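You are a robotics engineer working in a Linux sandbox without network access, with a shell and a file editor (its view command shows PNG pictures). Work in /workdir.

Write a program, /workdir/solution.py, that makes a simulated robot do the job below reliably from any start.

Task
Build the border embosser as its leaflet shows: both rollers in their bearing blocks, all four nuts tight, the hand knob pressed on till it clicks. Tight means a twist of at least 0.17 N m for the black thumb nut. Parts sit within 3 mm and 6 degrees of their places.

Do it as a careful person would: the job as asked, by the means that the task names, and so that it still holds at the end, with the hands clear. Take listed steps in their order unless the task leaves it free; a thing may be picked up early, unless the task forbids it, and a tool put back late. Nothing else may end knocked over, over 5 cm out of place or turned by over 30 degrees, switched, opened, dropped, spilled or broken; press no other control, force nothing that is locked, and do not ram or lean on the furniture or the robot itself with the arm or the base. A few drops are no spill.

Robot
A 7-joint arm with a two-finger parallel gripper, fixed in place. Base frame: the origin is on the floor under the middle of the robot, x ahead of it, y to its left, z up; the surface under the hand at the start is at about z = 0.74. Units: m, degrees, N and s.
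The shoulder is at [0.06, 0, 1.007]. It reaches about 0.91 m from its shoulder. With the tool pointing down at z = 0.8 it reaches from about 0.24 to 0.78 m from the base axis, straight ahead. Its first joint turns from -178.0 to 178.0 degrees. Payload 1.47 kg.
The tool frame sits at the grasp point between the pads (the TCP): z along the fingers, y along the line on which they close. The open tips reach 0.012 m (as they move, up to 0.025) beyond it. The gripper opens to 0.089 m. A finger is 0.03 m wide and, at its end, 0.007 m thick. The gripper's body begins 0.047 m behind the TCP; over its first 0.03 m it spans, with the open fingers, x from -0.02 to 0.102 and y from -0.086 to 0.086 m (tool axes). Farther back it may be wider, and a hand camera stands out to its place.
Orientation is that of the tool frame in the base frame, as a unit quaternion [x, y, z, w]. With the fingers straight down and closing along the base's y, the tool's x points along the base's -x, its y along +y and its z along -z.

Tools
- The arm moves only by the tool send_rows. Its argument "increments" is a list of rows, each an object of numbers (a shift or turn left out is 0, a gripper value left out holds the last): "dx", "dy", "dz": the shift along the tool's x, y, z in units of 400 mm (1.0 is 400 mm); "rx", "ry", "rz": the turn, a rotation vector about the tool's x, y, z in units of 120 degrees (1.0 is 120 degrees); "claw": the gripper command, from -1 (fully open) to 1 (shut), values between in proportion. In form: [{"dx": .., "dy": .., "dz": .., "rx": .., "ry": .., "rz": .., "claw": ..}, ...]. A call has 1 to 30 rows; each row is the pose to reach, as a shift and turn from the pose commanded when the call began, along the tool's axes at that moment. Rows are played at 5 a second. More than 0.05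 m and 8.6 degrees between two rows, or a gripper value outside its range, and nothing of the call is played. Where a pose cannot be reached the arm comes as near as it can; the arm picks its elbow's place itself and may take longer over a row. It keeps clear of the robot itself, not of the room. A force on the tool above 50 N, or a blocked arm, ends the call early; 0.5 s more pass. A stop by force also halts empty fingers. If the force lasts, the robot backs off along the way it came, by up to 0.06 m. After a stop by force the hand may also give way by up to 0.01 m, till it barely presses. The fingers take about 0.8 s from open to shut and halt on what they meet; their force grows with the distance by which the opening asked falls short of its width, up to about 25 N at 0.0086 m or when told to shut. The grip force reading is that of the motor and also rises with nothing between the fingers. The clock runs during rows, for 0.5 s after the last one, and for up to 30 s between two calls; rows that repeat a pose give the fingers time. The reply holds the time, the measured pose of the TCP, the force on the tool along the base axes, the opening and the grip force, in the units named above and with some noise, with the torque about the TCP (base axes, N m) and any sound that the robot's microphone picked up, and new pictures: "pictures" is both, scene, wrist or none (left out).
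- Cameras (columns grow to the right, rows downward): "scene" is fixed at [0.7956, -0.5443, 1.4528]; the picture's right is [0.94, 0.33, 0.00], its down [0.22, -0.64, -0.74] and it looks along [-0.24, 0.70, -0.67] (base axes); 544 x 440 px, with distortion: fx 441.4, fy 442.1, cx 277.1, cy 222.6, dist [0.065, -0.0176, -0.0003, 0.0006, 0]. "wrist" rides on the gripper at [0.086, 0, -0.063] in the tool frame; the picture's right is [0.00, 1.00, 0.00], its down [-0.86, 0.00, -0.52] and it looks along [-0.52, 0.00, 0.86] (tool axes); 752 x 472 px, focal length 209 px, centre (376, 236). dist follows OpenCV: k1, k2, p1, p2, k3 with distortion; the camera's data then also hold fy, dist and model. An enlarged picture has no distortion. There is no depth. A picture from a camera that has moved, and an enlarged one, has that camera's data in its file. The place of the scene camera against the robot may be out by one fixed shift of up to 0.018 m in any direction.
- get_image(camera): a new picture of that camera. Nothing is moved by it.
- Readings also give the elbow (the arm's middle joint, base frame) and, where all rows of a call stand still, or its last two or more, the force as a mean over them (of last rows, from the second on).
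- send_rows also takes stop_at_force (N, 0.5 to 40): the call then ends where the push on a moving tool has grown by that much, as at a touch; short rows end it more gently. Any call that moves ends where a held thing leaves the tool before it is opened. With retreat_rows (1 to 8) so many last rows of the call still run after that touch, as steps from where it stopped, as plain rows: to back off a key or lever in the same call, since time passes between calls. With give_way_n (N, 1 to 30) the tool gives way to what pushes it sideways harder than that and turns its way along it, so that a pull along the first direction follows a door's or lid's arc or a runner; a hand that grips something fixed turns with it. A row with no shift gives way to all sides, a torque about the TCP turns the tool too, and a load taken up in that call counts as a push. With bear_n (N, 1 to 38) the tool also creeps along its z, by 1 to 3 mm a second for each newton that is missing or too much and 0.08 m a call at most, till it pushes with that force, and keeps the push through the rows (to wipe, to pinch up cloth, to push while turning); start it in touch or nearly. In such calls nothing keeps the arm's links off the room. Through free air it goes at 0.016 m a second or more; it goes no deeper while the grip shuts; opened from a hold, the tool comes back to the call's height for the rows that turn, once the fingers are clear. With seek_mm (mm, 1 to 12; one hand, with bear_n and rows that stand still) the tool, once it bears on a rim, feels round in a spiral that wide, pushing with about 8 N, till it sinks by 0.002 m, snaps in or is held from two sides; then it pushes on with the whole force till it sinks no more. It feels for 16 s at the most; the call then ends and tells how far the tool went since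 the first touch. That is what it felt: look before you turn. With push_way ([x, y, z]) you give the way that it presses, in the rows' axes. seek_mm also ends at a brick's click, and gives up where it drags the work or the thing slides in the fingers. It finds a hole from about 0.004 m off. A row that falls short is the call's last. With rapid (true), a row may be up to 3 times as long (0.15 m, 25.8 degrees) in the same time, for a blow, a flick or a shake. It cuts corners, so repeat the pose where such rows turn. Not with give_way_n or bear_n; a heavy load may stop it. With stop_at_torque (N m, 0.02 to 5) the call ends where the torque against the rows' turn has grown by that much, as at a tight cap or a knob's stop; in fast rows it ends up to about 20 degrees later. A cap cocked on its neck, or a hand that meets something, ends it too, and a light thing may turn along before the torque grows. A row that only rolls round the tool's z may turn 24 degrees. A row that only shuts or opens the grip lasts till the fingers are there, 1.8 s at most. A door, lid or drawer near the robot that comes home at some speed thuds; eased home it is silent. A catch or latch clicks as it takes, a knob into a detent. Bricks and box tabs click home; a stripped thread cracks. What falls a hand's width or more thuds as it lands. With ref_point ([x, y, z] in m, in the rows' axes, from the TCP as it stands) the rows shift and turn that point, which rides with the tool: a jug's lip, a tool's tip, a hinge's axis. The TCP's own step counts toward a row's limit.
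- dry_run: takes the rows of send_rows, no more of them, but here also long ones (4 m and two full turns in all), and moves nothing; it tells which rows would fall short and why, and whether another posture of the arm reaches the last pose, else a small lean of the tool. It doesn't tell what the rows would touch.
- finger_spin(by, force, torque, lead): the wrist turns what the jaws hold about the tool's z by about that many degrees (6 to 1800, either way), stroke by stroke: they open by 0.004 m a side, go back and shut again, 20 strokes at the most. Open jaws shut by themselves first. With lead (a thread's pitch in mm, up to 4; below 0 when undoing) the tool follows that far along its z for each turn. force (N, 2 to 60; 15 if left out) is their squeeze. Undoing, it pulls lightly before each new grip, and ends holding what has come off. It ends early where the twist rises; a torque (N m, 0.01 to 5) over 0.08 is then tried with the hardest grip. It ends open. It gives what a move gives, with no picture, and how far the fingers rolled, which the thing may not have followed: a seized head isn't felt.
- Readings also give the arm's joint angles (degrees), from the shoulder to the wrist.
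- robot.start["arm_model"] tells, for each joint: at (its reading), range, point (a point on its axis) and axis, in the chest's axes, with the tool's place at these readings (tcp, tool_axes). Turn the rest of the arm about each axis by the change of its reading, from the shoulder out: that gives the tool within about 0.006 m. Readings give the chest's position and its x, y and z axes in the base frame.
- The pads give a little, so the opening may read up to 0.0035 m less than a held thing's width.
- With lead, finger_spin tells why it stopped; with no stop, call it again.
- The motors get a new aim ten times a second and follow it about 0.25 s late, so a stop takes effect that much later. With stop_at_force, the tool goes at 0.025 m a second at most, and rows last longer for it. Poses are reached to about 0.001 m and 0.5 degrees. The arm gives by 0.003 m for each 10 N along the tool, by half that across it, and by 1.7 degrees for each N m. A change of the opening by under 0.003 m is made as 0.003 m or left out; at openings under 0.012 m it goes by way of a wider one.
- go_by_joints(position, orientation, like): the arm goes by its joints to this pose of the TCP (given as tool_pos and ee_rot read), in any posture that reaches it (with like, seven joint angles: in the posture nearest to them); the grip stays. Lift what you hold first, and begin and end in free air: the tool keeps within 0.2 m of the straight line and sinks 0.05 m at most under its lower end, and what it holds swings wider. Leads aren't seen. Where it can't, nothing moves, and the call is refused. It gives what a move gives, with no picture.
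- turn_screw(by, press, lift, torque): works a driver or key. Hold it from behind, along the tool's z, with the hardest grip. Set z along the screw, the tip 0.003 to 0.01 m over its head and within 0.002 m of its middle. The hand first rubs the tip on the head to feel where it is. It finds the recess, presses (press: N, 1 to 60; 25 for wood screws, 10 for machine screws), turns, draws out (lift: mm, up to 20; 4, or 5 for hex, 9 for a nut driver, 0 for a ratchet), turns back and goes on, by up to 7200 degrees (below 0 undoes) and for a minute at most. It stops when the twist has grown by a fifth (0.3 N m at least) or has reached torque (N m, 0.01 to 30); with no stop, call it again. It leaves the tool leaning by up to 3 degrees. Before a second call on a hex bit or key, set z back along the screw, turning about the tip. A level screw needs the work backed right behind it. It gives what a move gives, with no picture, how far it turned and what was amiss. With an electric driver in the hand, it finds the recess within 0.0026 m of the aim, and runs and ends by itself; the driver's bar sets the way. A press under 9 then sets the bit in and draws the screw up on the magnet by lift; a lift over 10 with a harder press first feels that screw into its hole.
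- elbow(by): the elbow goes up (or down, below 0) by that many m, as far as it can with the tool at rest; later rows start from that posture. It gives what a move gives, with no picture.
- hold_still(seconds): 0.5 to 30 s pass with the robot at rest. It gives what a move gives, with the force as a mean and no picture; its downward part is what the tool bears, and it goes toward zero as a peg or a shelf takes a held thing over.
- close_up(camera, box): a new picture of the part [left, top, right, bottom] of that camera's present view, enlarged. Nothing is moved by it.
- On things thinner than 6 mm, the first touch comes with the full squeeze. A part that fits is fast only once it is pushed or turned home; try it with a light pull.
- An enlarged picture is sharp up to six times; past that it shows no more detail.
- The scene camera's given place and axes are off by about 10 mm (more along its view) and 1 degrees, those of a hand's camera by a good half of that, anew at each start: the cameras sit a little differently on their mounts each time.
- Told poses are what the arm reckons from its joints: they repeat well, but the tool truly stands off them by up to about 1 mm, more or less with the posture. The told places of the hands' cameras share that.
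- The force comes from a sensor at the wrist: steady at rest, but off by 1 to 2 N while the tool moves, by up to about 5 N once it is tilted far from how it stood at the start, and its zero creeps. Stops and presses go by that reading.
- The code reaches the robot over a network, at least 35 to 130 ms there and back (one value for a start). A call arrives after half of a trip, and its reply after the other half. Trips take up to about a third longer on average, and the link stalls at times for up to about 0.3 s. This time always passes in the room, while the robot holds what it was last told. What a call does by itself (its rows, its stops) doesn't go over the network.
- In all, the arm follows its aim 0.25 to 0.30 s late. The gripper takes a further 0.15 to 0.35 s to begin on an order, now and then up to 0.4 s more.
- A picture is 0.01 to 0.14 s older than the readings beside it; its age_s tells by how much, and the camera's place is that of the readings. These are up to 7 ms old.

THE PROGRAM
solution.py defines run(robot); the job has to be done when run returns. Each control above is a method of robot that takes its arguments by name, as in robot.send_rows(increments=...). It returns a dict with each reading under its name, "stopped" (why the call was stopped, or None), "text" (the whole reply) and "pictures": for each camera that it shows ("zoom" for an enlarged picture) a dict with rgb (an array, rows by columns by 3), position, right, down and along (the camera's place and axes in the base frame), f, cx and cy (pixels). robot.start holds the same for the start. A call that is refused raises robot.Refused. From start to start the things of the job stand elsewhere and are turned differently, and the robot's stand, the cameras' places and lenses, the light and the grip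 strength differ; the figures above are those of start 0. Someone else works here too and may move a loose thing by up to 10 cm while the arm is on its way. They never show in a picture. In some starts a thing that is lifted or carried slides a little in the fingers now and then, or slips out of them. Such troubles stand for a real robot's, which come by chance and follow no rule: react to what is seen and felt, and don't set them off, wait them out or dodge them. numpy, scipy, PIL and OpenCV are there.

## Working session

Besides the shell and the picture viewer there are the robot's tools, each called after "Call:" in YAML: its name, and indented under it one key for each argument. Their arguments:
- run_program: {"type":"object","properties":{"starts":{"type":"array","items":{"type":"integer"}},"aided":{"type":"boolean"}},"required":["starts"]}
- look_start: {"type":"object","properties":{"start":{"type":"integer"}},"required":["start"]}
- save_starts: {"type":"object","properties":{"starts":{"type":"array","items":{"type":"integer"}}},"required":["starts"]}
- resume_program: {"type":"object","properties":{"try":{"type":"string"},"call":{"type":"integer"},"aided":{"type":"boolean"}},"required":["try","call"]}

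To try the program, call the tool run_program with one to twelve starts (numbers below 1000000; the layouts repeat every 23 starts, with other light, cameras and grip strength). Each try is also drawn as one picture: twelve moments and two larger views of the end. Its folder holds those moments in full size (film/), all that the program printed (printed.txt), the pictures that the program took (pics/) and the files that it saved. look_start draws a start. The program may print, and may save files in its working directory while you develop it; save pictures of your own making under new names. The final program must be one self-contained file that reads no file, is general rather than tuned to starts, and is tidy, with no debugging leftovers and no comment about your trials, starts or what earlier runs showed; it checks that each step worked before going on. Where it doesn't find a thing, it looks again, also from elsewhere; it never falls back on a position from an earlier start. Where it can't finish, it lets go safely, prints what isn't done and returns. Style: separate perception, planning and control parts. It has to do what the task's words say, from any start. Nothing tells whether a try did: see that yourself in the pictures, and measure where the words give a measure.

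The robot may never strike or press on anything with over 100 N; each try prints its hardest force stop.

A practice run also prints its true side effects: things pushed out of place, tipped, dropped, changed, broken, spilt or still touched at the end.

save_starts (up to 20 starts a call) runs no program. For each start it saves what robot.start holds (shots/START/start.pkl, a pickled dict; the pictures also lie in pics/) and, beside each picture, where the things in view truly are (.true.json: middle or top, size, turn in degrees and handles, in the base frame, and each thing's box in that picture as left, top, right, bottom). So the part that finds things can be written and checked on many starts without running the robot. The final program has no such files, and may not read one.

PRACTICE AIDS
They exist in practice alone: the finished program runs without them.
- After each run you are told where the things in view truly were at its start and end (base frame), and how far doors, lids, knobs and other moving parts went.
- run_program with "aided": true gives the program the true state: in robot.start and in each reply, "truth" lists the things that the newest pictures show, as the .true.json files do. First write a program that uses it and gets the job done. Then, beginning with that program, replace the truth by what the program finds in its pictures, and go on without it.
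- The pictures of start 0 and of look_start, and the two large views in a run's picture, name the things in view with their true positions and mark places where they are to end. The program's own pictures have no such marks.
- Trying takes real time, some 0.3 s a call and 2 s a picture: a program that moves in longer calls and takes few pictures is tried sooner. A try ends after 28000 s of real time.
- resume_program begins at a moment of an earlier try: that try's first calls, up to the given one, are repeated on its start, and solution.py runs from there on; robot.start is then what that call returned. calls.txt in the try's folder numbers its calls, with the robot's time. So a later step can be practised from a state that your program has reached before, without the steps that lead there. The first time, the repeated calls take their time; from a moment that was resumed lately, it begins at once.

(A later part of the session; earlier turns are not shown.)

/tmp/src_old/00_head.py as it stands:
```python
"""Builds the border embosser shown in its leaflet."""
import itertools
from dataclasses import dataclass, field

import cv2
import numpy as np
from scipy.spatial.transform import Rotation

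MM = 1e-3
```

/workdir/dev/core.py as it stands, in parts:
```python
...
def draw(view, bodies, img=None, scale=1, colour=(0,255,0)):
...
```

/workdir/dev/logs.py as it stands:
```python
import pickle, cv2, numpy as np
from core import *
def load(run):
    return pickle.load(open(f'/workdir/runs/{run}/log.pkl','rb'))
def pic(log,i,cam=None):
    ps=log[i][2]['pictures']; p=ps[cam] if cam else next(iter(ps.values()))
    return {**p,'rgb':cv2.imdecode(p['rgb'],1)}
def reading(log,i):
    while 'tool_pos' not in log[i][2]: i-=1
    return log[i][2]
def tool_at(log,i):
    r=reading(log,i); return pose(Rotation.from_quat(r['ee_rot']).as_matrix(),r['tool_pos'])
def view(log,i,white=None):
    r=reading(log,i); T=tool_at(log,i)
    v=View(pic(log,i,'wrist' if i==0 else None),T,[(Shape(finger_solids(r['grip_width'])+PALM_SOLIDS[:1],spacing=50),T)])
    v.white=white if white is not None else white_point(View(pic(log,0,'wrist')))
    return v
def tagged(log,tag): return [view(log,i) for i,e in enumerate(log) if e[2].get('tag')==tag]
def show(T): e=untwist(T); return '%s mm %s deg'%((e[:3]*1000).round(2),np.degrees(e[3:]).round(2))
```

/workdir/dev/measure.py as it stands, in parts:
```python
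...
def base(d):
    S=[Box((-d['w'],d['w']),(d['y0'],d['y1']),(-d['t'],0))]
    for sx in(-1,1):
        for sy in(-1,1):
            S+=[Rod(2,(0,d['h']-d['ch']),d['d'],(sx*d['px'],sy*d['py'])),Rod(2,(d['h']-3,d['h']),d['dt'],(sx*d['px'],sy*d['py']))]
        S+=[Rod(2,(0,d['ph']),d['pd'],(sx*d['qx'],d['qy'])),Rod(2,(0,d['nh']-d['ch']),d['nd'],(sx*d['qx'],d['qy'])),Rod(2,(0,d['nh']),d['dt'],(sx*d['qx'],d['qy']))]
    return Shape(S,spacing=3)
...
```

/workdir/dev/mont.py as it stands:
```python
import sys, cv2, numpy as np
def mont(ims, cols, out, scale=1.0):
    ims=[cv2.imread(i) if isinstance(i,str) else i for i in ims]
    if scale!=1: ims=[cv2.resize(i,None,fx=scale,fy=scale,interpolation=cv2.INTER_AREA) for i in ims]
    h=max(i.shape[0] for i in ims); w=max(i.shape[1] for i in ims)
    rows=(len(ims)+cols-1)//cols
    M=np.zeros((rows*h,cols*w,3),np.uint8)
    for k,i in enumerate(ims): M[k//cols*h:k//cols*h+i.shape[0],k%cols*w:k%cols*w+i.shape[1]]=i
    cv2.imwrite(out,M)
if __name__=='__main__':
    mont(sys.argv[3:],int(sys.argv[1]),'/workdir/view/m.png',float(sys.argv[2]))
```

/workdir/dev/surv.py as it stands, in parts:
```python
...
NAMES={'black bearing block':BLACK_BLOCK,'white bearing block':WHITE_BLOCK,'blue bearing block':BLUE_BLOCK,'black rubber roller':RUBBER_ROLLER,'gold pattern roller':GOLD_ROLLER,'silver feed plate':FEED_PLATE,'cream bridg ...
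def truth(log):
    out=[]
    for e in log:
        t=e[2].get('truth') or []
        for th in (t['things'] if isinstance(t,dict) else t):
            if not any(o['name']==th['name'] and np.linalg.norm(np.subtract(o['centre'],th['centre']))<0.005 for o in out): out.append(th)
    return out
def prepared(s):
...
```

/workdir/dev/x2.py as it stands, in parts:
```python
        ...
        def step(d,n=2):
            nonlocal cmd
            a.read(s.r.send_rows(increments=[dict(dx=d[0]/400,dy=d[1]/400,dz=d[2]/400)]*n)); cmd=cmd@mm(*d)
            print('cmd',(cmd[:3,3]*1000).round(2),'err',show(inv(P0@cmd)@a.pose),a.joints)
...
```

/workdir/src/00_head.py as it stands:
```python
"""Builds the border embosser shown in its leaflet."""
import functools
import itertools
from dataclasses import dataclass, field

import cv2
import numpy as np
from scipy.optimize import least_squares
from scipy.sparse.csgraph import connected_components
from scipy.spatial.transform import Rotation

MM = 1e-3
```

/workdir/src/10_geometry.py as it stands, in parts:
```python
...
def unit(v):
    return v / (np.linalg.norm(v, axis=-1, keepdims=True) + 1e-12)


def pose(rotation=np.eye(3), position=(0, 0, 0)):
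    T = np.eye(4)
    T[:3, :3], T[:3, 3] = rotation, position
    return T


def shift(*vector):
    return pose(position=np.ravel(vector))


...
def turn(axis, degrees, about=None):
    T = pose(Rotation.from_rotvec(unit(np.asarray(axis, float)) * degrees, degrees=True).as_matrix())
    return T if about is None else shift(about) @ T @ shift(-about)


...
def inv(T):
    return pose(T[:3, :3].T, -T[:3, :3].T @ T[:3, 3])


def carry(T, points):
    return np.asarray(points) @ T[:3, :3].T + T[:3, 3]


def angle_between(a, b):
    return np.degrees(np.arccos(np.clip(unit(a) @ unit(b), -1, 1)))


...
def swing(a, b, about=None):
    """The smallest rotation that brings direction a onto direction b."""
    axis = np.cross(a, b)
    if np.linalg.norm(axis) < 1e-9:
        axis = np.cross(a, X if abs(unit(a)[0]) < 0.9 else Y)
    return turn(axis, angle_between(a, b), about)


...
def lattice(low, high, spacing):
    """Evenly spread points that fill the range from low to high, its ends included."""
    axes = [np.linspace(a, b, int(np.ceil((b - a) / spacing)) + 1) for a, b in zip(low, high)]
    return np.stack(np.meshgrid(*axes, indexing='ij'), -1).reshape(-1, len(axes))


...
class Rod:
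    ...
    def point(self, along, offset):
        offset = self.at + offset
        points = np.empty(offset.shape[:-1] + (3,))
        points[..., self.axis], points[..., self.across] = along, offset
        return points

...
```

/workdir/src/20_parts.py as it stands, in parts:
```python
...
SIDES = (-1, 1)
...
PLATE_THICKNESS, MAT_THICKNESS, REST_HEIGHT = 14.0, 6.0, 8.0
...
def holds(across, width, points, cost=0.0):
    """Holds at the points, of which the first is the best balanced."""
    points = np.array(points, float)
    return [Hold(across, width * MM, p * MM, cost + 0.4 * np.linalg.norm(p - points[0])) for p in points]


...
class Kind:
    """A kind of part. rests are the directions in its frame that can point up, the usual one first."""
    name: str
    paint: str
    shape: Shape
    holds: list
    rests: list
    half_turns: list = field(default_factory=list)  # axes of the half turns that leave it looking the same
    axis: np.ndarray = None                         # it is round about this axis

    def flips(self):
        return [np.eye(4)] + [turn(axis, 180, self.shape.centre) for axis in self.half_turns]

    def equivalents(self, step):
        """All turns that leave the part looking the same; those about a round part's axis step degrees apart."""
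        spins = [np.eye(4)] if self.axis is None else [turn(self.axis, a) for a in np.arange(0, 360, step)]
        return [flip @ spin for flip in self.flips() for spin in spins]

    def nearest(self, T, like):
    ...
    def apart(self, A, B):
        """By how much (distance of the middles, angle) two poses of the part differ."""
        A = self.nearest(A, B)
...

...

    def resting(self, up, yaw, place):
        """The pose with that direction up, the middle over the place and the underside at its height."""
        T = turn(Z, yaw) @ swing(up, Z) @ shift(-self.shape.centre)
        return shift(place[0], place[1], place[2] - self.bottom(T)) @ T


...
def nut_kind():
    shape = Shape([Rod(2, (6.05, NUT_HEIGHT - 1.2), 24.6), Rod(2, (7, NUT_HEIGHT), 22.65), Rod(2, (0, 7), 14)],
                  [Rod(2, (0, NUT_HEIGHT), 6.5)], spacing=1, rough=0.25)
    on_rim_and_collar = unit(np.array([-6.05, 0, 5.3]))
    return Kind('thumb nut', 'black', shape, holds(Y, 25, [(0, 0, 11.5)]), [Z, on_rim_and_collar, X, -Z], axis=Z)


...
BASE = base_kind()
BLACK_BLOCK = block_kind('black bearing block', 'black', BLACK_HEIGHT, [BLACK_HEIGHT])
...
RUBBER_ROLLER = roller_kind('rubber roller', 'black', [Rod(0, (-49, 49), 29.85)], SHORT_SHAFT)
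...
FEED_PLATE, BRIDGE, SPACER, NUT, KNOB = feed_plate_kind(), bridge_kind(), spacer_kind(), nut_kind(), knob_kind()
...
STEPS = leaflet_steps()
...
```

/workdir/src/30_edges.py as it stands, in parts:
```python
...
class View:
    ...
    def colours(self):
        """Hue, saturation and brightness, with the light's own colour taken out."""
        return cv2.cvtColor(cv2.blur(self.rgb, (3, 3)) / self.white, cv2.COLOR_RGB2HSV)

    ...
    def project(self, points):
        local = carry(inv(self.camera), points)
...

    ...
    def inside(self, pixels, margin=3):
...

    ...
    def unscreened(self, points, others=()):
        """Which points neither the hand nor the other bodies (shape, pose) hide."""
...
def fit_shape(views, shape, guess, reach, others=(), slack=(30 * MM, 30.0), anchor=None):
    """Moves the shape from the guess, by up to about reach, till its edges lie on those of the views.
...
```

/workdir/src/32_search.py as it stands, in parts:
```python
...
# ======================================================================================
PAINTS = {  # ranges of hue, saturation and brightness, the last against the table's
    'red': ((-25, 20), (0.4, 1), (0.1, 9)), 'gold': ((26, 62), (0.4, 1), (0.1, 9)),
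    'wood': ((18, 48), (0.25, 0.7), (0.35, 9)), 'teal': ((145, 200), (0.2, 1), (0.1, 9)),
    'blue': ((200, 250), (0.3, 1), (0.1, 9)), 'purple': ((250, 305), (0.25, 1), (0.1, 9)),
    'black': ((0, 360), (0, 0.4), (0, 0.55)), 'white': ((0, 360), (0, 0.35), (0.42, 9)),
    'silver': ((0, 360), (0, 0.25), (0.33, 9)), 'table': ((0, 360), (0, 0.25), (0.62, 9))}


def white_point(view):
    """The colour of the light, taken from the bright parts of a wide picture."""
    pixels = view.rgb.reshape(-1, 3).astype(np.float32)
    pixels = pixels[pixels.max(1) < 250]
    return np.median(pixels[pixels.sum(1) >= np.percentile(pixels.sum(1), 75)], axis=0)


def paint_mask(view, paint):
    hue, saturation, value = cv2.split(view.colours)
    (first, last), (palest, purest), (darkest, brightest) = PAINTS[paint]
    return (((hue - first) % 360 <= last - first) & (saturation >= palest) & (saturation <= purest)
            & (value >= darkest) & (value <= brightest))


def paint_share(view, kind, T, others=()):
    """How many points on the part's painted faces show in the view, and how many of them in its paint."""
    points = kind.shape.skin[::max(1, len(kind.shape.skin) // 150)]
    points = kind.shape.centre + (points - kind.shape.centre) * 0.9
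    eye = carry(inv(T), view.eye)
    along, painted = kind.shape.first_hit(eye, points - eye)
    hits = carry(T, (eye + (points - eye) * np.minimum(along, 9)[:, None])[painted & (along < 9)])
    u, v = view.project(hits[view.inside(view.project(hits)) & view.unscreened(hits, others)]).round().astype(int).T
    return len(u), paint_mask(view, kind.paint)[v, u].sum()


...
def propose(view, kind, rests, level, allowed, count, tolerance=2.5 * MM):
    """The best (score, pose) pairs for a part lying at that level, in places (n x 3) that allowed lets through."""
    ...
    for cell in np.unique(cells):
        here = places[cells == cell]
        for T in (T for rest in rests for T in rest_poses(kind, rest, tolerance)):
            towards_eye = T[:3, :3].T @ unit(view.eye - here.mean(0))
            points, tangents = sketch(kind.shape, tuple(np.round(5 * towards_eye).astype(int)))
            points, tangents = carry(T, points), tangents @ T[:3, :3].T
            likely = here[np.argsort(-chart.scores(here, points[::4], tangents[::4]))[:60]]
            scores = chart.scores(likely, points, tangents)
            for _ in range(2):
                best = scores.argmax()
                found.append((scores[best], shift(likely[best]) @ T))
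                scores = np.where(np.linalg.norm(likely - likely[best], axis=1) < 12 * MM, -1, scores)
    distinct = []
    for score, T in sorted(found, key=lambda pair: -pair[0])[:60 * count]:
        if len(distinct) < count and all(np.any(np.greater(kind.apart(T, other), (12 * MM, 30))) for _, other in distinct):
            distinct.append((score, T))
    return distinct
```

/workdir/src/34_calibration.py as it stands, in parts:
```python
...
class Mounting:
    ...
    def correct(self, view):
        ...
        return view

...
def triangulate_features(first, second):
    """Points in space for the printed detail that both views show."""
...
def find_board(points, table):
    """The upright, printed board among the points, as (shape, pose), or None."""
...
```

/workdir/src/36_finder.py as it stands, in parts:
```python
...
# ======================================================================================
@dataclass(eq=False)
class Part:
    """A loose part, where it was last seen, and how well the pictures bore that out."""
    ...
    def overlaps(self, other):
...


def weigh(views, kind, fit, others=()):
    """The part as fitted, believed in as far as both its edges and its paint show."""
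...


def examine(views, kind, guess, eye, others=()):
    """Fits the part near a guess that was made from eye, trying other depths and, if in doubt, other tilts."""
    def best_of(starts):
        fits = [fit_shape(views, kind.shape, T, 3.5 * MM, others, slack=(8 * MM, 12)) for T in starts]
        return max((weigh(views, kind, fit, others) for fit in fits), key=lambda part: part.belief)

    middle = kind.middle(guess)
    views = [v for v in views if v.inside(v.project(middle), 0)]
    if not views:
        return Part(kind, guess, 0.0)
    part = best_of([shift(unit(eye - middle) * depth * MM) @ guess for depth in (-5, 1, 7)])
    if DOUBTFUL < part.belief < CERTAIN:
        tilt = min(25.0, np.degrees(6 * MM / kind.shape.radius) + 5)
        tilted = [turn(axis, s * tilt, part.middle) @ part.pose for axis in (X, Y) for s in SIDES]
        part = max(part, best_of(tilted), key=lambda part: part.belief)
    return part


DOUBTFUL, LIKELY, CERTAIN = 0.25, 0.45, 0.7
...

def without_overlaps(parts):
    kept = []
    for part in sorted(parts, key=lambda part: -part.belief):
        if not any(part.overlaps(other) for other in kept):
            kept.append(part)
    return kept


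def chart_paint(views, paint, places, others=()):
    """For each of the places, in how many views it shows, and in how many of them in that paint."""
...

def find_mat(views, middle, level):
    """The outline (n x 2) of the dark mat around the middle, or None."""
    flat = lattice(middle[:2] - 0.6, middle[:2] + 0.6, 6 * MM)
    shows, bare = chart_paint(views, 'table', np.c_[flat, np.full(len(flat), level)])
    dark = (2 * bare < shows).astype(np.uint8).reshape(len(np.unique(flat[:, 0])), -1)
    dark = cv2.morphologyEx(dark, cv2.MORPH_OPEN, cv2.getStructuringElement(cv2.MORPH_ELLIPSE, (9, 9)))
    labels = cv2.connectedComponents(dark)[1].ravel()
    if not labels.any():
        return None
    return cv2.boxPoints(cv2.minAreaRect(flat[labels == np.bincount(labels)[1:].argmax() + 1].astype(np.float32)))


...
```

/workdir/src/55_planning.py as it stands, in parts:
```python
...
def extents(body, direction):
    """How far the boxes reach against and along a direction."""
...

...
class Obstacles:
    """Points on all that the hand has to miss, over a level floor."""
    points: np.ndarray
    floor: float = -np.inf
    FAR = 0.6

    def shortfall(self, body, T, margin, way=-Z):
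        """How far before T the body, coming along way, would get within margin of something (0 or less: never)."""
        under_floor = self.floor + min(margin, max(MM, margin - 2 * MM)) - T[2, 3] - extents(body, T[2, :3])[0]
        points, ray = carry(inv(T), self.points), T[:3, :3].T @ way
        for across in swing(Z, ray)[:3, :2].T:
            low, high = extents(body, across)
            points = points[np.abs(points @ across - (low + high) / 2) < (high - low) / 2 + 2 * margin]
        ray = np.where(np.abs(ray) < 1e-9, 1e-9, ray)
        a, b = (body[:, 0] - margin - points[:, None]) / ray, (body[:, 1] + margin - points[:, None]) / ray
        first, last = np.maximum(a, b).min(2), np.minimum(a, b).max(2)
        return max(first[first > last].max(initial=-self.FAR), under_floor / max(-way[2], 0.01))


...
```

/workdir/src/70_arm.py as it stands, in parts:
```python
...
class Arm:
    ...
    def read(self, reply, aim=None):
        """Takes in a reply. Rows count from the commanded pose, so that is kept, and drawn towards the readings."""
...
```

View /workdir/view/m.png

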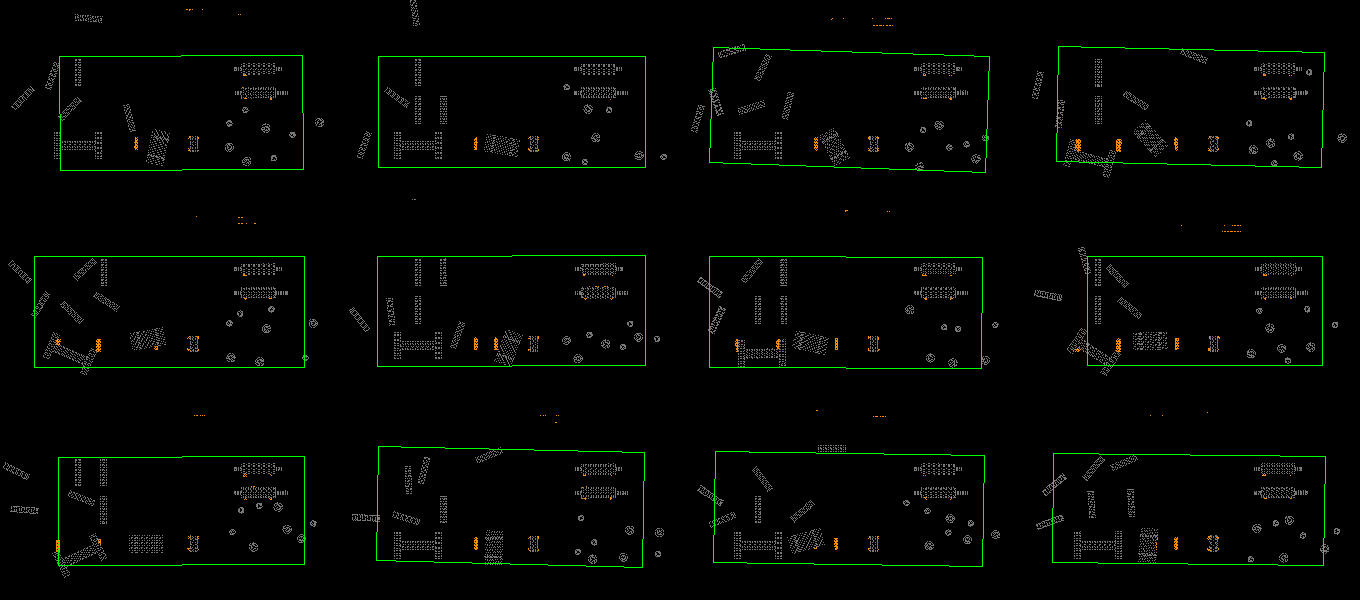

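```bash
cd /workdir; python3 - <<'E'
p='src/36_finder.py'; s=open(p).read()
s=s.replace('''def find_mat(views, middle, level):
    """The outline (n x 2) of the dark mat around the middle, or None."""
    flat = lattice(middle[:2] - 0.6, middle[:2] + 0.6, 6 * MM)
    shows, bare = chart_paint(views, 'table', np.c_[flat, np.full(len(flat), level)])
    dark = (2 * bare < shows).astype(np.uint8).reshape(len(np.unique(flat[:, 0])), -1)
''','''def find_mat(views, middle, level, others):
    """The corners (4 x 2) of the dark mat around the middle, or None."""
    flat = lattice(middle[:2] - 0.6, middle[:2] + 0.6, 6 * MM)
    places = np.c_[flat, np.full(len(flat), level)]
    shows, bare = chart_paint(views, 'table', places, others)
    dark = (2 * bare <= shows) & (chart_paint(views, 'table', places)[0] > 0)
    dark = dark.astype(np.uint8).reshape(len(np.unique(flat[:, 0])), -1)
''')
s=s.replace('''        return max((weigh(views, kind, fit, others) for fit in fits), key=lambda part: part.belief)

    middle''','''        return max((weigh(views, kind, fit, others) for fit in fits), key=lambda part: part.belief)

    middle''')
a=s.index('def examine'); b=s.index('def without_overlaps')
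s=s[:a]+'''def best_fit(views, kind, starts, others, reach=3.5 * MM, slack=(8 * MM, 12)):
    fits = [fit_shape(views, kind.shape, T, reach, others, slack) for T in starts]
    return max((weigh(views, kind, fit, others) for fit in fits), key=lambda part: part.belief)


def examine(views, kind, guess, eye, others=()):
    """Fits the part near a guess that was made from eye, trying other depths and, if in doubt, other tilts."""
    middle = kind.middle(guess)
    views = [v for v in views if v.inside(v.project(middle), 0)]
    if not views:
        return Part(kind, guess, 0.0)
    part = best_fit(views, kind, [shift(unit(eye - middle) * depth * MM) @ guess for depth in (-5, 1, 7)], others)
    if DOUBTFUL < part.belief < CERTAIN:
        tilt = min(25.0, np.degrees(6 * MM / kind.shape.radius) + 5)
        tilted = [turn(axis, s * tilt, part.middle) @ part.pose for axis in (X, Y) for s in SIDES]
        part = max(part, best_fit(views, kind, tilted, others), key=lambda part: part.belief)
    return Part(kind, kind.levelled(part.pose), part.belief)


def find_parts(views, kind, count, rests, level, allowed, others=()):
    """The parts of the kind that the views may show, of which about count are expected, the likeliest first."""
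    guesses = [(score, T, view) for view in views for score, T in propose(view, kind, rests, level, allowed, count + 2)]
    found = []
    for score, T, view in sorted(guesses, key=lambda guess: -guess[0])[:4 * count + 2 * len(rests) + 2]:
        settled = [p for p in found if p.belief > CERTAIN and p.overlaps(Part(kind, T)) and kind.apart(T, p.pose)[1] < 35]
        if score > 0.3 and not settled:
            found.append(examine(views, kind, T, view.eye, others))
    return without_overlaps(found)


'''+s[b:]
s=s.replace('''@dataclass(eq=False)
class Part:''','''DOUBTFUL, LIKELY, CERTAIN = 0.25, 0.5, 0.7


@dataclass(eq=False)
class Part:''')
open(p,'w').write(s)

p='src/20_parts.py'; s=open(p).read()
s=s.replace('''    """A kind of part. rests are the directions in its frame that can point up, the usual one first."""''','''    """A kind of part. rests are the directions in its frame that can point up, the usual ones first."""''')
s=s.replace('''    axis: np.ndarray = None                         # it is round about this axis
''','''    axis: np.ndarray = None                         # it is round about this axis
    usual_rests: int = 1
''')
s=s.replace('''    def resting(self, up''','''    def levelled(self, T):
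        """The pose set straight on the nearest rest, unless that would move the part by more than a fit can err."""
        options = ((T @ E, up) for E in self.equivalents(2) for up in self.rests)
        P, up = max(options, key=lambda option: option[0][2, :3] @ option[1])
        level = swing(P[:3, :3] @ up, Z, self.middle(P)) @ P
        moved = np.abs(carry(level, self.shape.corners) - carry(P, self.shape.corners))[:, 2].max()
        return level if moved < 1.5 * MM else P

    def resting(self, up''')
s=s.replace("""Kind('thumb nut', 'black', shape, holds(Y, 25, [(0, 0, 11.5)]), [Z, on_rim_and_collar, X, -Z], axis=Z)""",
"""Kind('thumb nut', 'black', shape, holds(Y, 25, [(0, 0, 11.5), (0, 0, 8.5)]), [Z, on_rim_and_collar, X, -Z],
                axis=Z, usual_rests=2)""")
open(p,'w').write(s)

p='src/55_planning.py'; s=open(p).read()
s=s.replace('''        under_floor = self.floor + min(margin, max(MM, margin - 2 * MM)) - T[2, 3] - extents(body, T[2, :3])[0]
        points, ray = carry(inv(T), self.points), T[:3, :3].T @ way
''','''        lowest = T[2, 3] + extents(body, T[2, :3])[0]
        under_floor = self.floor + max(min(margin, MM), margin - 2 * MM) - lowest
        points, ray = carry(inv(T), self.points[self.points[:, 2] > lowest - 0.03 - margin]), T[:3, :3].T @ way
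''').replace('''first[first > last].max(initial=-self.FAR)''','''first[first > last].max(initial=-0.03)''').replace('''    FAR = 0.6

''','''
''')
s=s.replace('''"""How far before T the body, coming along way, would get within margin of something (0 or less: never)."""''','''"""How far before T the body, coming along way, would get within margin of something (0 or less: it doesn't)."""''')
open(p,'w').write(s)
E
cat > src/40_bench.py <<'E'
# ======================================================================================
# Perception, part 5: what is known of the bench
# ======================================================================================
class Bench:
    def __init__(self, base):
        self.base = base
        self.mat, self.board = None, None
        self.fixed = np.zeros((0, 3))   # points on things that stay where they are
        self.loose = []                 # parts that lie about
        self.done = []                  # steps whose parts sit on the base

    @property
    def mat_level(self):
        return self.base[2, 3] - PLATE_THICKNESS * MM

    @property
    def table_level(self):
        return self.mat_level - MAT_THICKNESS * MM

    @property
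    def mounted(self):
        return [Part(step.kind, self.base @ step.seat) for step in self.done]

    @property
    def assembly(self):
        return [Part(BASE, self.base)] + self.mounted

    def bodies(self, without=None):
        return [part.body for part in self.assembly + self.loose if part is not without]

    def loose_of(self, kind):
        return [part for part in self.loose if part.kind is kind]

    def wanted(self, kind):
        return sum(step.kind is kind for step in STEPS if step not in self.done)

    def lacks(self, kind):
        return len(self.loose_of(kind)) < self.wanted(kind)

    def within_mat(self, point):
        """How far inside the mat's edge the point is."""
        return np.inf if self.mat is None else cv2.pointPolygonTest(self.mat, tuple(map(float, point[:2])), True)

    def obstacles(self, without=None):
        """All there is to hit, but for that part; beside the mat, its floor is the table."""
        points = [self.fixed] + [part.points for part in self.assembly + self.loose if part is not without]
        if self.board:
            shape, T = self.board
            points.append(carry(T, lattice(np.r_[shape.low[:2], 6 * MM], np.r_[shape.high[:2], 6 * MM], 10 * MM)))
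        off_mat = without is not None and self.within_mat(without.middle) < -22 * MM
        return Obstacles(np.vstack(points), self.table_level if off_mat else self.mat_level)

    def before_board(self, places):
        if not self.board:
            return np.ones(len(places), bool)
        shape, T = self.board
        x, _, z = carry(inv(T), places).T
        return (z > 3 * MM) | (x < shape.low[0] + 0.02) | (x > shape.high[0] - 0.02)

    def over_base(self, places):
        local = carry(inv(self.base), places)[:, :2]
        return ((local > BASE.shape.low[:2]) & (local < BASE.shape.high[:2])).all(1)

    def take_stock(self, found):
        """Merges newly found parts into the known ones. Of two that overlap, the likelier stays."""
        found = [part for part in found if part.belief > LIKELY and not any(part.overlaps(m) for m in self.mounted)]
        kept = [old for old in self.loose if not any(new.kind is old.kind and new.overlaps(old) for new in found)]
        self.loose = []
        for part in without_overlaps(kept + found):
            if self.lacks(part.kind):
                self.loose.append(part)

    def free_spots(self, part):
        """Places on the mat with room for the part and the hand, the roomiest first."""
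        places = carry(self.base, lattice((-0.3, -0.2, 0), (0.3, 0.06, 0), 0.02))
        places[:, 2] = self.mat_level
        room = KDTree(self.obstacles(part).points[:, :2]).query(places[:, :2])[0]
        room = np.minimum(room, [self.within_mat(place) + 0.02 for place in places])
        return places[np.argsort(-room)][np.sort(room)[::-1] > part.kind.shape.radius + 0.025]
E
sed -i 's/^from scipy.spatial.transform import Rotation/from scipy.spatial import KDTree\nfrom scipy.spatial.transform import Rotation/' src/00_head.py
cd dev; cat > t3.py <<'E'
from surv import *
import time,sys
KINDS=list(NAMES.values())
for s in map(int,sys.argv[1:]):
    log,m,B=prepared(s); t0=time.time()
    t=[m.correct(v) for v in tagged(log,'tile')]
    b=Bench(B); b.board=find_board(triangulate_features(*[m.correct(v) for v in tagged(log,'leaf')]),0.74)
    F=[]
    for k in KINDS:
        f=find_parts(t,k,b.wanted(k),range(k.usual_rests),b.mat_level-MM,lambda p:b.before_board(p)&~b.over_base(p),b.bodies()); F+=f
    b.take_stock(F)
    rest=[p for p in without_overlaps(F) if p not in b.loose]
    b.mat=find_mat(t,B[:3,3],b.mat_level,b.bodies()); q=carry(inv(B),np.c_[b.mat,[0.746]*4])
    kn=b.loose_of(KNOB)[0]
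    print(s,'%.0fs'%(time.time()-t0),len(b.loose),'worst',[(p.kind.name[:5],round(p.belief,2)) for p in b.loose[-2:]],'false',[(p.kind.name[:5],round(p.belief,2),(carry(inv(B),p.middle)[:2]*1000).round()) for p in rest[:2]],'mat',(np.r_[q.min(0)[:2],q.max(0)[:2]]*1000).round(),'knob',(inv(B)@kn.pose)[0,0].round(2),'tilts',[round(angle_between(p.pose[:3,2],Z)) for p in b.loose if angle_between(p.pose[:3,2],Z)>0.1 and p.kind.axis is not X],[th['tilt'] for th in truth(log) if 0<th['tilt']<80])
    pickle.dump([(p.kind.name,p.pose,p.belief) for p in b.loose],open(f'/tmp/found{s}.pkl','wb'))
E
(python3 t3.py 0 1 2 5 8 10 > /tmp/a.txt & python3 t3.py 3 4 7 6 9 11 > /tmp/b.txt; wait); cat /tmp/a.txt /tmp/b.txt | sed 's/np.float64//g; s/array//g'
```

```text
0 49s 19 worst [('thumb', (0.68)), ('gold ', (0.68))] false [('rubbe', (0.5), ([-270., -215.])), ('rubbe', (0.48), ([-270., -151.]))] mat [-392. -249.  397.   88.] knob 1.0 tilts [12, 9] [13]
1 48s 19 worst [('space', (0.73)), ('gold ', (0.7))] false [('black', (0.57), ([-260., -200.])), ('rubbe', (0.52), ([-270., -153.]))] mat [-390. -246.  403.   85.] knob 1.0 tilts [7] [7]
2 52s 19 worst [('thumb', (0.73)), ('gold ', (0.72))] false [('rubbe', (0.56), ([-270., -150.])), ('black', (0.55), ([-275., -198.]))] mat [-419. -262.  413.  121.] knob 1.0 tilts [15, 11, 29, 10, 49] [15, 11, 10, 27]
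5 49s 19 worst [('thumb', (0.73)), ('gold ', (0.68))] false [('black', (0.59), ([-280., -201.])), ('rubbe', (0.5), ([-272., -151.]))] mat [-390. -238.  399.   86.] knob 1.0 tilts [] []
8 49s 19 worst [('space', (0.76)), ('gold ', (0.7))] false [('feed ', (0.58), ([ -64., -173.])), ('thumb', (0.54), ([-315., -205.]))] mat [-399. -246.  401.   98.] knob 1.0 tilts [5, 11] [4, 11]
10 48s 19 worst [('space', (0.76)), ('gold ', (0.7))] false [('black', (0.61), ([-280., -200.])), ('feed ', (0.47), ([-148., -170.]))] mat [-401. -240.  397.   96.] knob 1.0 tilts [7, 6] [6, 6]
3 55s 18 worst [('feed ', (0.68)), ('gold ', (0.67))] false [('rubbe', (0.49), ([-288., -190.])), ('white', (0.47), ([-233., -232.]))] mat [-398. -249.  395.  105.] knob 1.0 tilts [9, 7] [7, 9]
4 50s 19 worst [('gold ', (0.72)), ('white', (0.71))] false [('feed ', (0.62), ([ -59., -158.])), ('rubbe', (0.51), ([-284., -178.]))] mat [-399. -242.  395.   85.] knob 1.0 tilts [11] [11]
7 53s 19 worst [('feed ', (0.7)), ('gold ', (0.67))] false [('feed ', (0.55), ([-115., -165.])), ('feed ', (0.49), ([ -97., -163.]))] mat [-395. -238.  390.   94.] knob 1.0 tilts [6, 11, 7] [5, 7, 11]
6 50s 18 worst [('space', (0.75)), ('gold ', (0.73))] false [('black', (0.67), ([-249., -225.])), ('black', (0.56), ([-263., -180.]))] mat [-413. -245.  401.   84.] knob 1.0 tilts [14, 6, 12, 7, 8] [6, 14, 7, 12]
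9 49s 19 worst [('gold ', (0.67)), ('feed ', (0.66))] false [('thumb', (0.54), ([232.,  70.])), ('feed ', (0.5), ([ -37., -184.]))] mat [-400. -239.  395.  107.] knob 1.0 tilts [6, 15] [5, 16]
11 49s 19 worst [('thumb', (0.73)), ('gold ', (0.69))] false [('black', (0.62), ([-262., -198.])), ('black', (0.53), ([-280., -157.]))] mat [-410. -240.  397.   92.] knob 1.0 tilts [8, 9, 6, 11, 49] [6, 8, 11, 45]
```

```bash
cd /workdir/dev; cat > t5.py <<'E'
from surv import *
from mont import mont
KINDS={k.name:k for k in NAMES.values()}
ims=[]
for s in (3,6):
    log,m,B=prepared(s)
    parts=[Part(KINDS[n],T,b) for n,T,b in pickle.load(open(f'/tmp/found{s}.pkl','rb'))]
    b=Bench(B); b.loose=parts; miss=[k for k in KINDS.values() if b.lacks(k)]; print(s,[k.name for k in miss])
    t=[m.correct(v) for v in tagged(log,'tile')]
    b.loose=[]
    for k in miss:
        F=find_parts(t,k,b.wanted(k),range(k.usual_rests),b.mat_level-MM,lambda p:~b.over_base(p),b.bodies())
        print([(round(p.belief,2),(carry(inv(B),p.middle)*1000).round()) for p in F])
        ims+=[draw(v,[p.body for p in F]) for v in t[:2]]
mont(ims,2,'/workdir/view/m.png')
E
python3 t5.py
```

```text
3 ['thumb nut']
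[(np.float64(0.78), array([ 448., -157.,  -12.])), (np.float64(0.73), array([ 237., -171.,   -5.])), (np.float64(0.7), array([ 186., -191.,   -5.])), (np.float64(0.38), array([-198., -171.,  -17.])), (np.float64(0.37), array([ -51., -167.,  -15.])), (np.float64(0.35), array([26., 66., -5.])), (np.float64(0.31), array([-80., -60., -17.])), (np.float64(0.28), array([-86., -26., -10.])), (np.float64(0.09), array([152., 158.,   1.])), (np.float64(0.05), array([126., 159.,  -4.]))]
6 ['spacer']
[(np.float64(0.82), array([ 428., -118.,  -13.])), (np.float64(0.76), array([ 317., -129.,   -7.])), (np.float64(0.75), array([ 277., -124.,   -7.]))]
```

View /workdir/view/m.png

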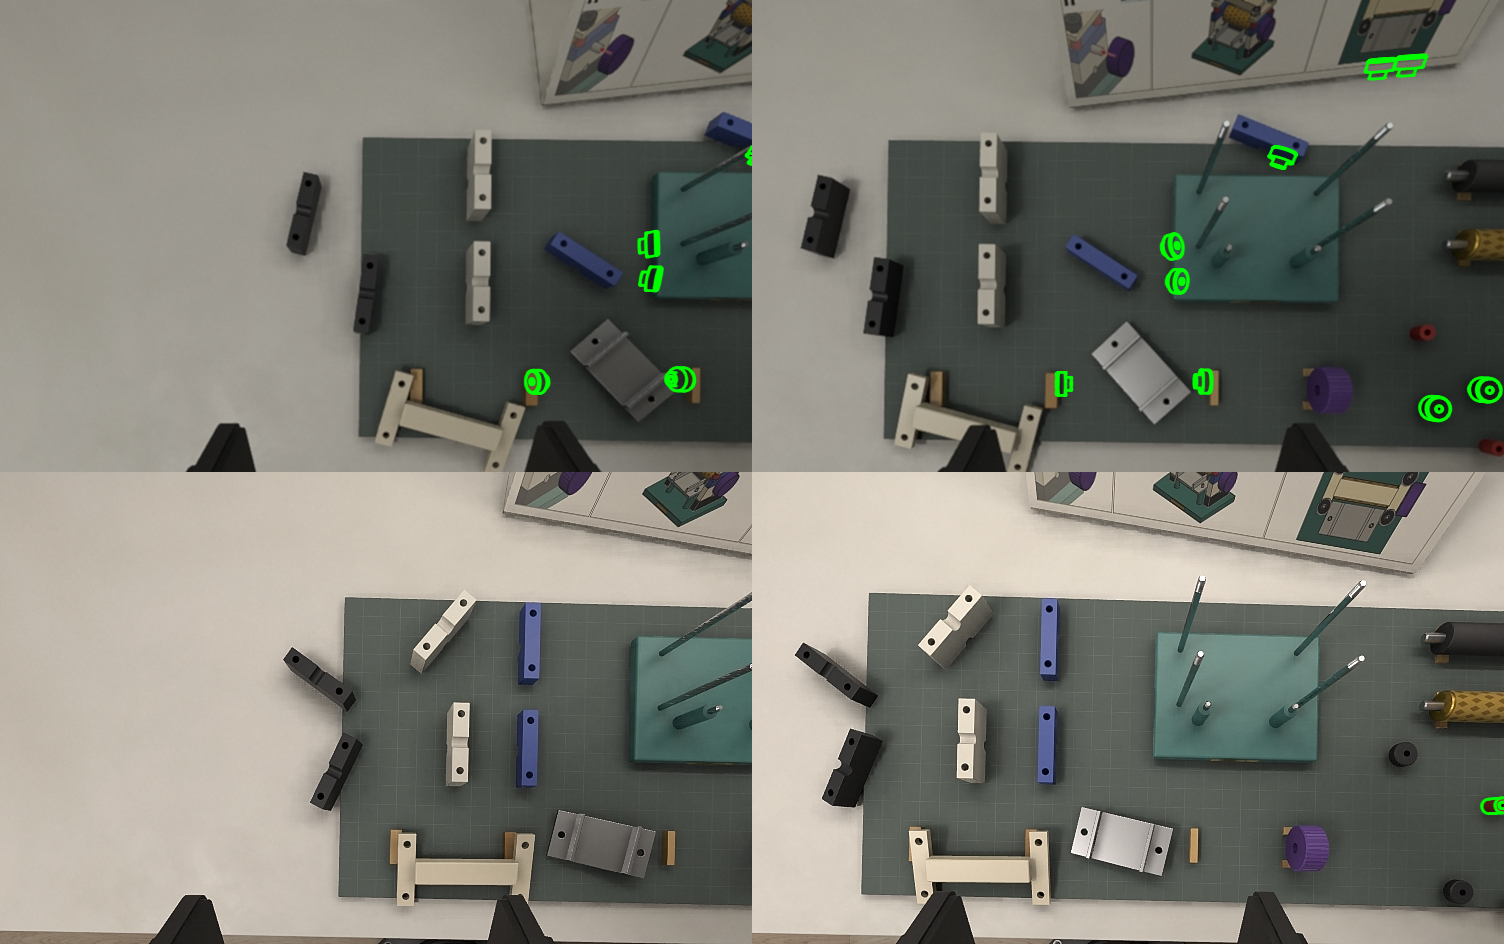

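```bash
cd /workdir/dev; cat > t5.py <<'E'
from surv import *
KINDS={k.name:k for k in NAMES.values()}
for s in range(12):
    log,m,B=prepared(s)
    parts=[Part(KINDS[n],T,b) for n,T,b in pickle.load(open(f'/tmp/found{s}.pkl','rb'))]
    t=[m.correct(v) for v in tagged(log,'tile')]
    def vals(P):
        o=[]
        for v in t:
            u=v.project(P); u=u[v.inside(u)&v.unscreened(P)].round().astype(int)
            c=(cv2.blur(v.rgb,(5,5))/v.white)[u[:,1],u[:,0]]; o.append(c)
        c=np.vstack(o); g=(c[:,1]-c[:,0])/c.max(1)
        return 'g%s v%s'%(np.percentile(g,[10,50,90]).round(2),np.percentile(c.max(1),[10,50,90]).round(2))
    blk=np.vstack([p.middle+np.random.randn(60,3)*0.002 for p in parts if p.kind in(BLACK_BLOCK,RUBBER_ROLLER,NUT)])
    mat=carry(B,lattice((-0.38,-0.22,-0.014),(0.38,0.07,-0.014),0.008)); mat=mat[KDTree(np.vstack([p.points for p in parts]+[carry(B,BASE.shape.skin)])).query(mat)[0]>0.03]
    sil=np.vstack([p.middle+np.random.randn(100,3)*[0.01,0.01,0] for p in parts if p.kind in(FEED_PLATE,)])
    print(s,'black',vals(blk),'| mat',vals(mat),'| feed',vals(sil))
E
python3 t5.py
```

```text
0 black g[-0.03 -0.    0.02] v[0.11 0.2  0.29] | mat g[0.09 0.09 0.1 ] v[0.36 0.42 0.48] | feed g[-0.    0.01  0.02] v[0.44 0.5  0.66]
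1 black g[0.   0.02 0.06] v[0.09 0.21 0.3 ] | mat g[0.1  0.11 0.12] v[0.35 0.43 0.49] | feed g[0.01 0.02 0.03] v[0.45 0.51 1.33]
2 black g[-0.03 -0.    0.03] v[0.1 0.2 0.3] | mat g[0.08 0.09 0.1 ] v[0.39 0.46 0.54] | feed g[-0.01  0.    0.02] v[0.47 0.93 1.32]
3 black g[-0.02  0.02  0.02] v[0.12 0.2  0.32] | mat g[0.09 0.11 0.12] v[0.38 0.47 0.52] | feed g[0.01 0.01 0.02] v[0.49 1.05 1.32]
4 black g[-0.02  0.01  0.03] v[0.1  0.23 0.33] | mat g[0.09 0.1  0.11] v[0.4  0.46 0.55] | feed g[0.01 0.01 0.03] v[0.53 0.72 1.28]
5 black g[-0.01  0.01  0.03] v[0.09 0.23 0.3 ] | mat g[0.09 0.1  0.11] v[0.4  0.47 0.53] | feed g[0.   0.01 0.03] v[0.47 0.8  1.24]
6 black g[-0.01  0.01  0.03] v[0.12 0.25 0.33] | mat g[0.09 0.1  0.11] v[0.43 0.51 0.56] | feed g[0.01 0.02 0.02] v[0.52 1.06 1.26]
7 black g[-0.03 -0.01  0.02] v[0.1  0.21 0.34] | mat g[0.08 0.09 0.1 ] v[0.39 0.46 0.53] | feed g[-0.01  0.    0.01] v[0.52 1.02 1.12]
8 black g[-0.01  0.01  0.03] v[0.1  0.25 0.35] | mat g[0.09 0.1  0.11] v[0.47 0.54 0.61] | feed g[0.01 0.01 0.03] v[0.62 0.72 1.43]
9 black g[-0.02  0.    0.02] v[0.12 0.23 0.33] | mat g[0.09 0.1  0.11] v[0.43 0.49 0.56] | feed g[0.   0.01 0.02] v[0.57 1.06 1.24]
10 black g[-0.01  0.01  0.03] v[0.09 0.21 0.28] | mat g[0.09 0.1  0.11] v[0.35 0.44 0.51] | feed g[0.01 0.02 0.02] v[0.52 0.85 1.2 ]
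11 black g[0.   0.01 0.04] v[0.13 0.26 0.34] | mat g[0.09 0.1  0.11] v[0.45 0.52 0.59] | feed g[0.01 0.02 0.03] v[0.59 1.07 1.27]
```

```bash
cd /workdir; python3 - <<'E'
p='src/32_search.py'; s=open(p).read()
a=s.index('PAINTS = {'); b=s.index('def white_point')
s=s[:a]+'''PAINTS = {  # ranges of hue, saturation and brightness, the last against the table's
    'red': ((-25, 20), (0.4, 1), (0.1, 9)), 'gold': ((26, 62), (0.4, 1), (0.1, 9)),
    'wood': ((18, 48), (0.25, 0.7), (0.35, 9)), 'teal': ((145, 200), (0.2, 1), (0.1, 9)),
    'blue': ((200, 250), (0.3, 1), (0.1, 9)), 'purple': ((250, 305), (0.25, 1), (0.1, 9)),
    'black': ((0, 360), (0, 0.4), (0, 0.55)), 'white': ((0, 360), (0, 0.35), (0.42, 9)),
    'silver': ((0, 360), (0, 0.25), (0.33, 9)), 'table': ((0, 360), (0, 0.25), (0.62, 9)),
    'mat': ((85, 185), (0.07, 0.2), (0.12, 0.65))}


'''+s[b:]
a=s.index('def paint_mask'); b=s.index('def paint_share')
s=s[:a]+'''@functools.lru_cache(maxsize=32)
def paint_mask(view, paint):
    hue, saturation, value = cv2.split(view.colours)
    (first, last), (palest, purest), (darkest, brightest) = PAINTS[paint]
    mask = (((hue - first) % 360 <= last - first) & (saturation >= palest) & (saturation <= purest)
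            & (value >= darkest) & (value <= brightest))
    return mask if paint == 'mat' else mask & ~paint_mask(view, 'mat')


'''+s[b:]
s=s.replace("[:60]]","[:100]]").replace("for _ in range(2):\n                best","for _ in range(min(count - 1, 4)):\n                best")
open(p,'w').write(s)
p='src/30_edges.py'; s=open(p).read()
s=s.replace("cv2.blur(self.rgb, (3, 3)) / self.white","cv2.blur(self.rgb / self.white, (5, 5))")
open(p,'w').write(s)
E
cd dev; (python3 t3.py 0 1 2 5 8 10 > /tmp/a.txt & python3 t3.py 3 4 7 6 9 11 > /tmp/b.txt; wait); cat /tmp/a.txt /tmp/b.txt | sed 's/np.float64//g; s/array//g' | sed 's/mat \[.*//'
```

```text
0 42s 19 worst [('thumb', (0.68)), ('gold ', (0.68))] false [('feed ', (0.38), ([-253., -192.])), ('feed ', (0.34), ([712., 118.]))] 
1 40s 19 worst [('space', (0.73)), ('gold ', (0.7))] false [('white', (0.46), ([-397., -170.])), ('feed ', (0.41), ([-253., -192.]))] 
2 41s 19 worst [('thumb', (0.73)), ('gold ', (0.72))] false [('thumb', (0.46), ([710., 199.])), ('feed ', (0.41), ([-268., -191.]))] 
5 40s 19 worst [('thumb', (0.73)), ('gold ', (0.68))] false [('white', (0.44), ([690., 106.])), ('feed ', (0.39), ([-255., -192.]))] 
8 42s 19 worst [('space', (0.76)), ('gold ', (0.7))] false [('feed ', (0.58), ([ -64., -173.])), ('feed ', (0.41), ([-414.,  -33.]))] 
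10 43s 19 worst [('space', (0.76)), ('gold ', (0.7))] false [('feed ', (0.47), ([-148., -170.])), ('feed ', (0.39), ([-253., -191.]))] 
3 43s 18 worst [('feed ', (0.68)), ('gold ', (0.67))] false [('white', (0.47), ([-233., -232.])), ('feed ', (0.45), ([-114., -155.]))] 
4 41s 19 worst [('space', (0.73)), ('gold ', (0.72))] false [('feed ', (0.62), ([ -59., -158.])), ('white', (0.37), ([396., -96.]))] 
7 43s 19 worst [('feed ', (0.7)), ('gold ', (0.67))] false [('feed ', (0.55), ([-115., -165.])), ('white', (0.47), ([-230., -230.]))] 
6 42s 19 worst [('space', (0.75)), ('gold ', (0.73))] false [('white', (0.55), ([-319., -199.])), ('feed ', (0.47), ([-278., -214.]))] 
9 42s 19 worst [('gold ', (0.67)), ('feed ', (0.66))] false [('feed ', (0.43), ([-289., -192.])), ('feed ', (0.33), ([-415.,  -56.]))] 
11 40s 19 worst [('thumb', (0.73)), ('gold ', (0.69))] false [('feed ', (0.39), ([-269., -191.])), ('white', (0.32), ([ 398., -137.]))] 
```

```bash
cd /workdir/dev; cat > t5.py <<'E'
from surv import *
from mont import mont
s=3
log,m,B=prepared(s); b=Bench(B)
t=[m.correct(v) for v in tagged(log,'tile')]
ims=[]
for v in t[2:]:
    P=propose(v,NUT,[0,1],0.745,lambda p:~b.over_base(p),6)
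    print([(round(float(sc),2),(carry(inv(B),NUT.middle(T))*1000).round().tolist(),round(angle_between(T[:3,2],Z))) for sc,T in P])
    ims+=[v.rgb[:,:,::-1],(paint_mask(v,'black')[...,None]*np.uint8([255,255,255]))]
mont(ims,2,'/workdir/view/m.png')
E
python3 t5.py
```

```text
[(0.73, [443.0, -156.0, -7.0], 0), (0.66, [443.0, -156.0, -4.0], 49), (0.59, [441.0, -158.0, -4.0], 49), (0.52, [441.0, -155.0, -4.0], 49), (0.52, [-196.0, -181.0, -5.0], 49), (0.51, [186.0, -191.0, -7.0], 0)]
[(0.8, [446.0, -156.0, -7.0], 0), (0.66, [451.0, -154.0, -4.0], 49), (0.65, [449.0, -159.0, -4.0], 49), (0.54, [448.0, -154.0, -4.0], 49), (0.53, [185.0, -191.0, -7.0], 0), (0.52, [238.0, -170.0, -7.0], 0)]
```

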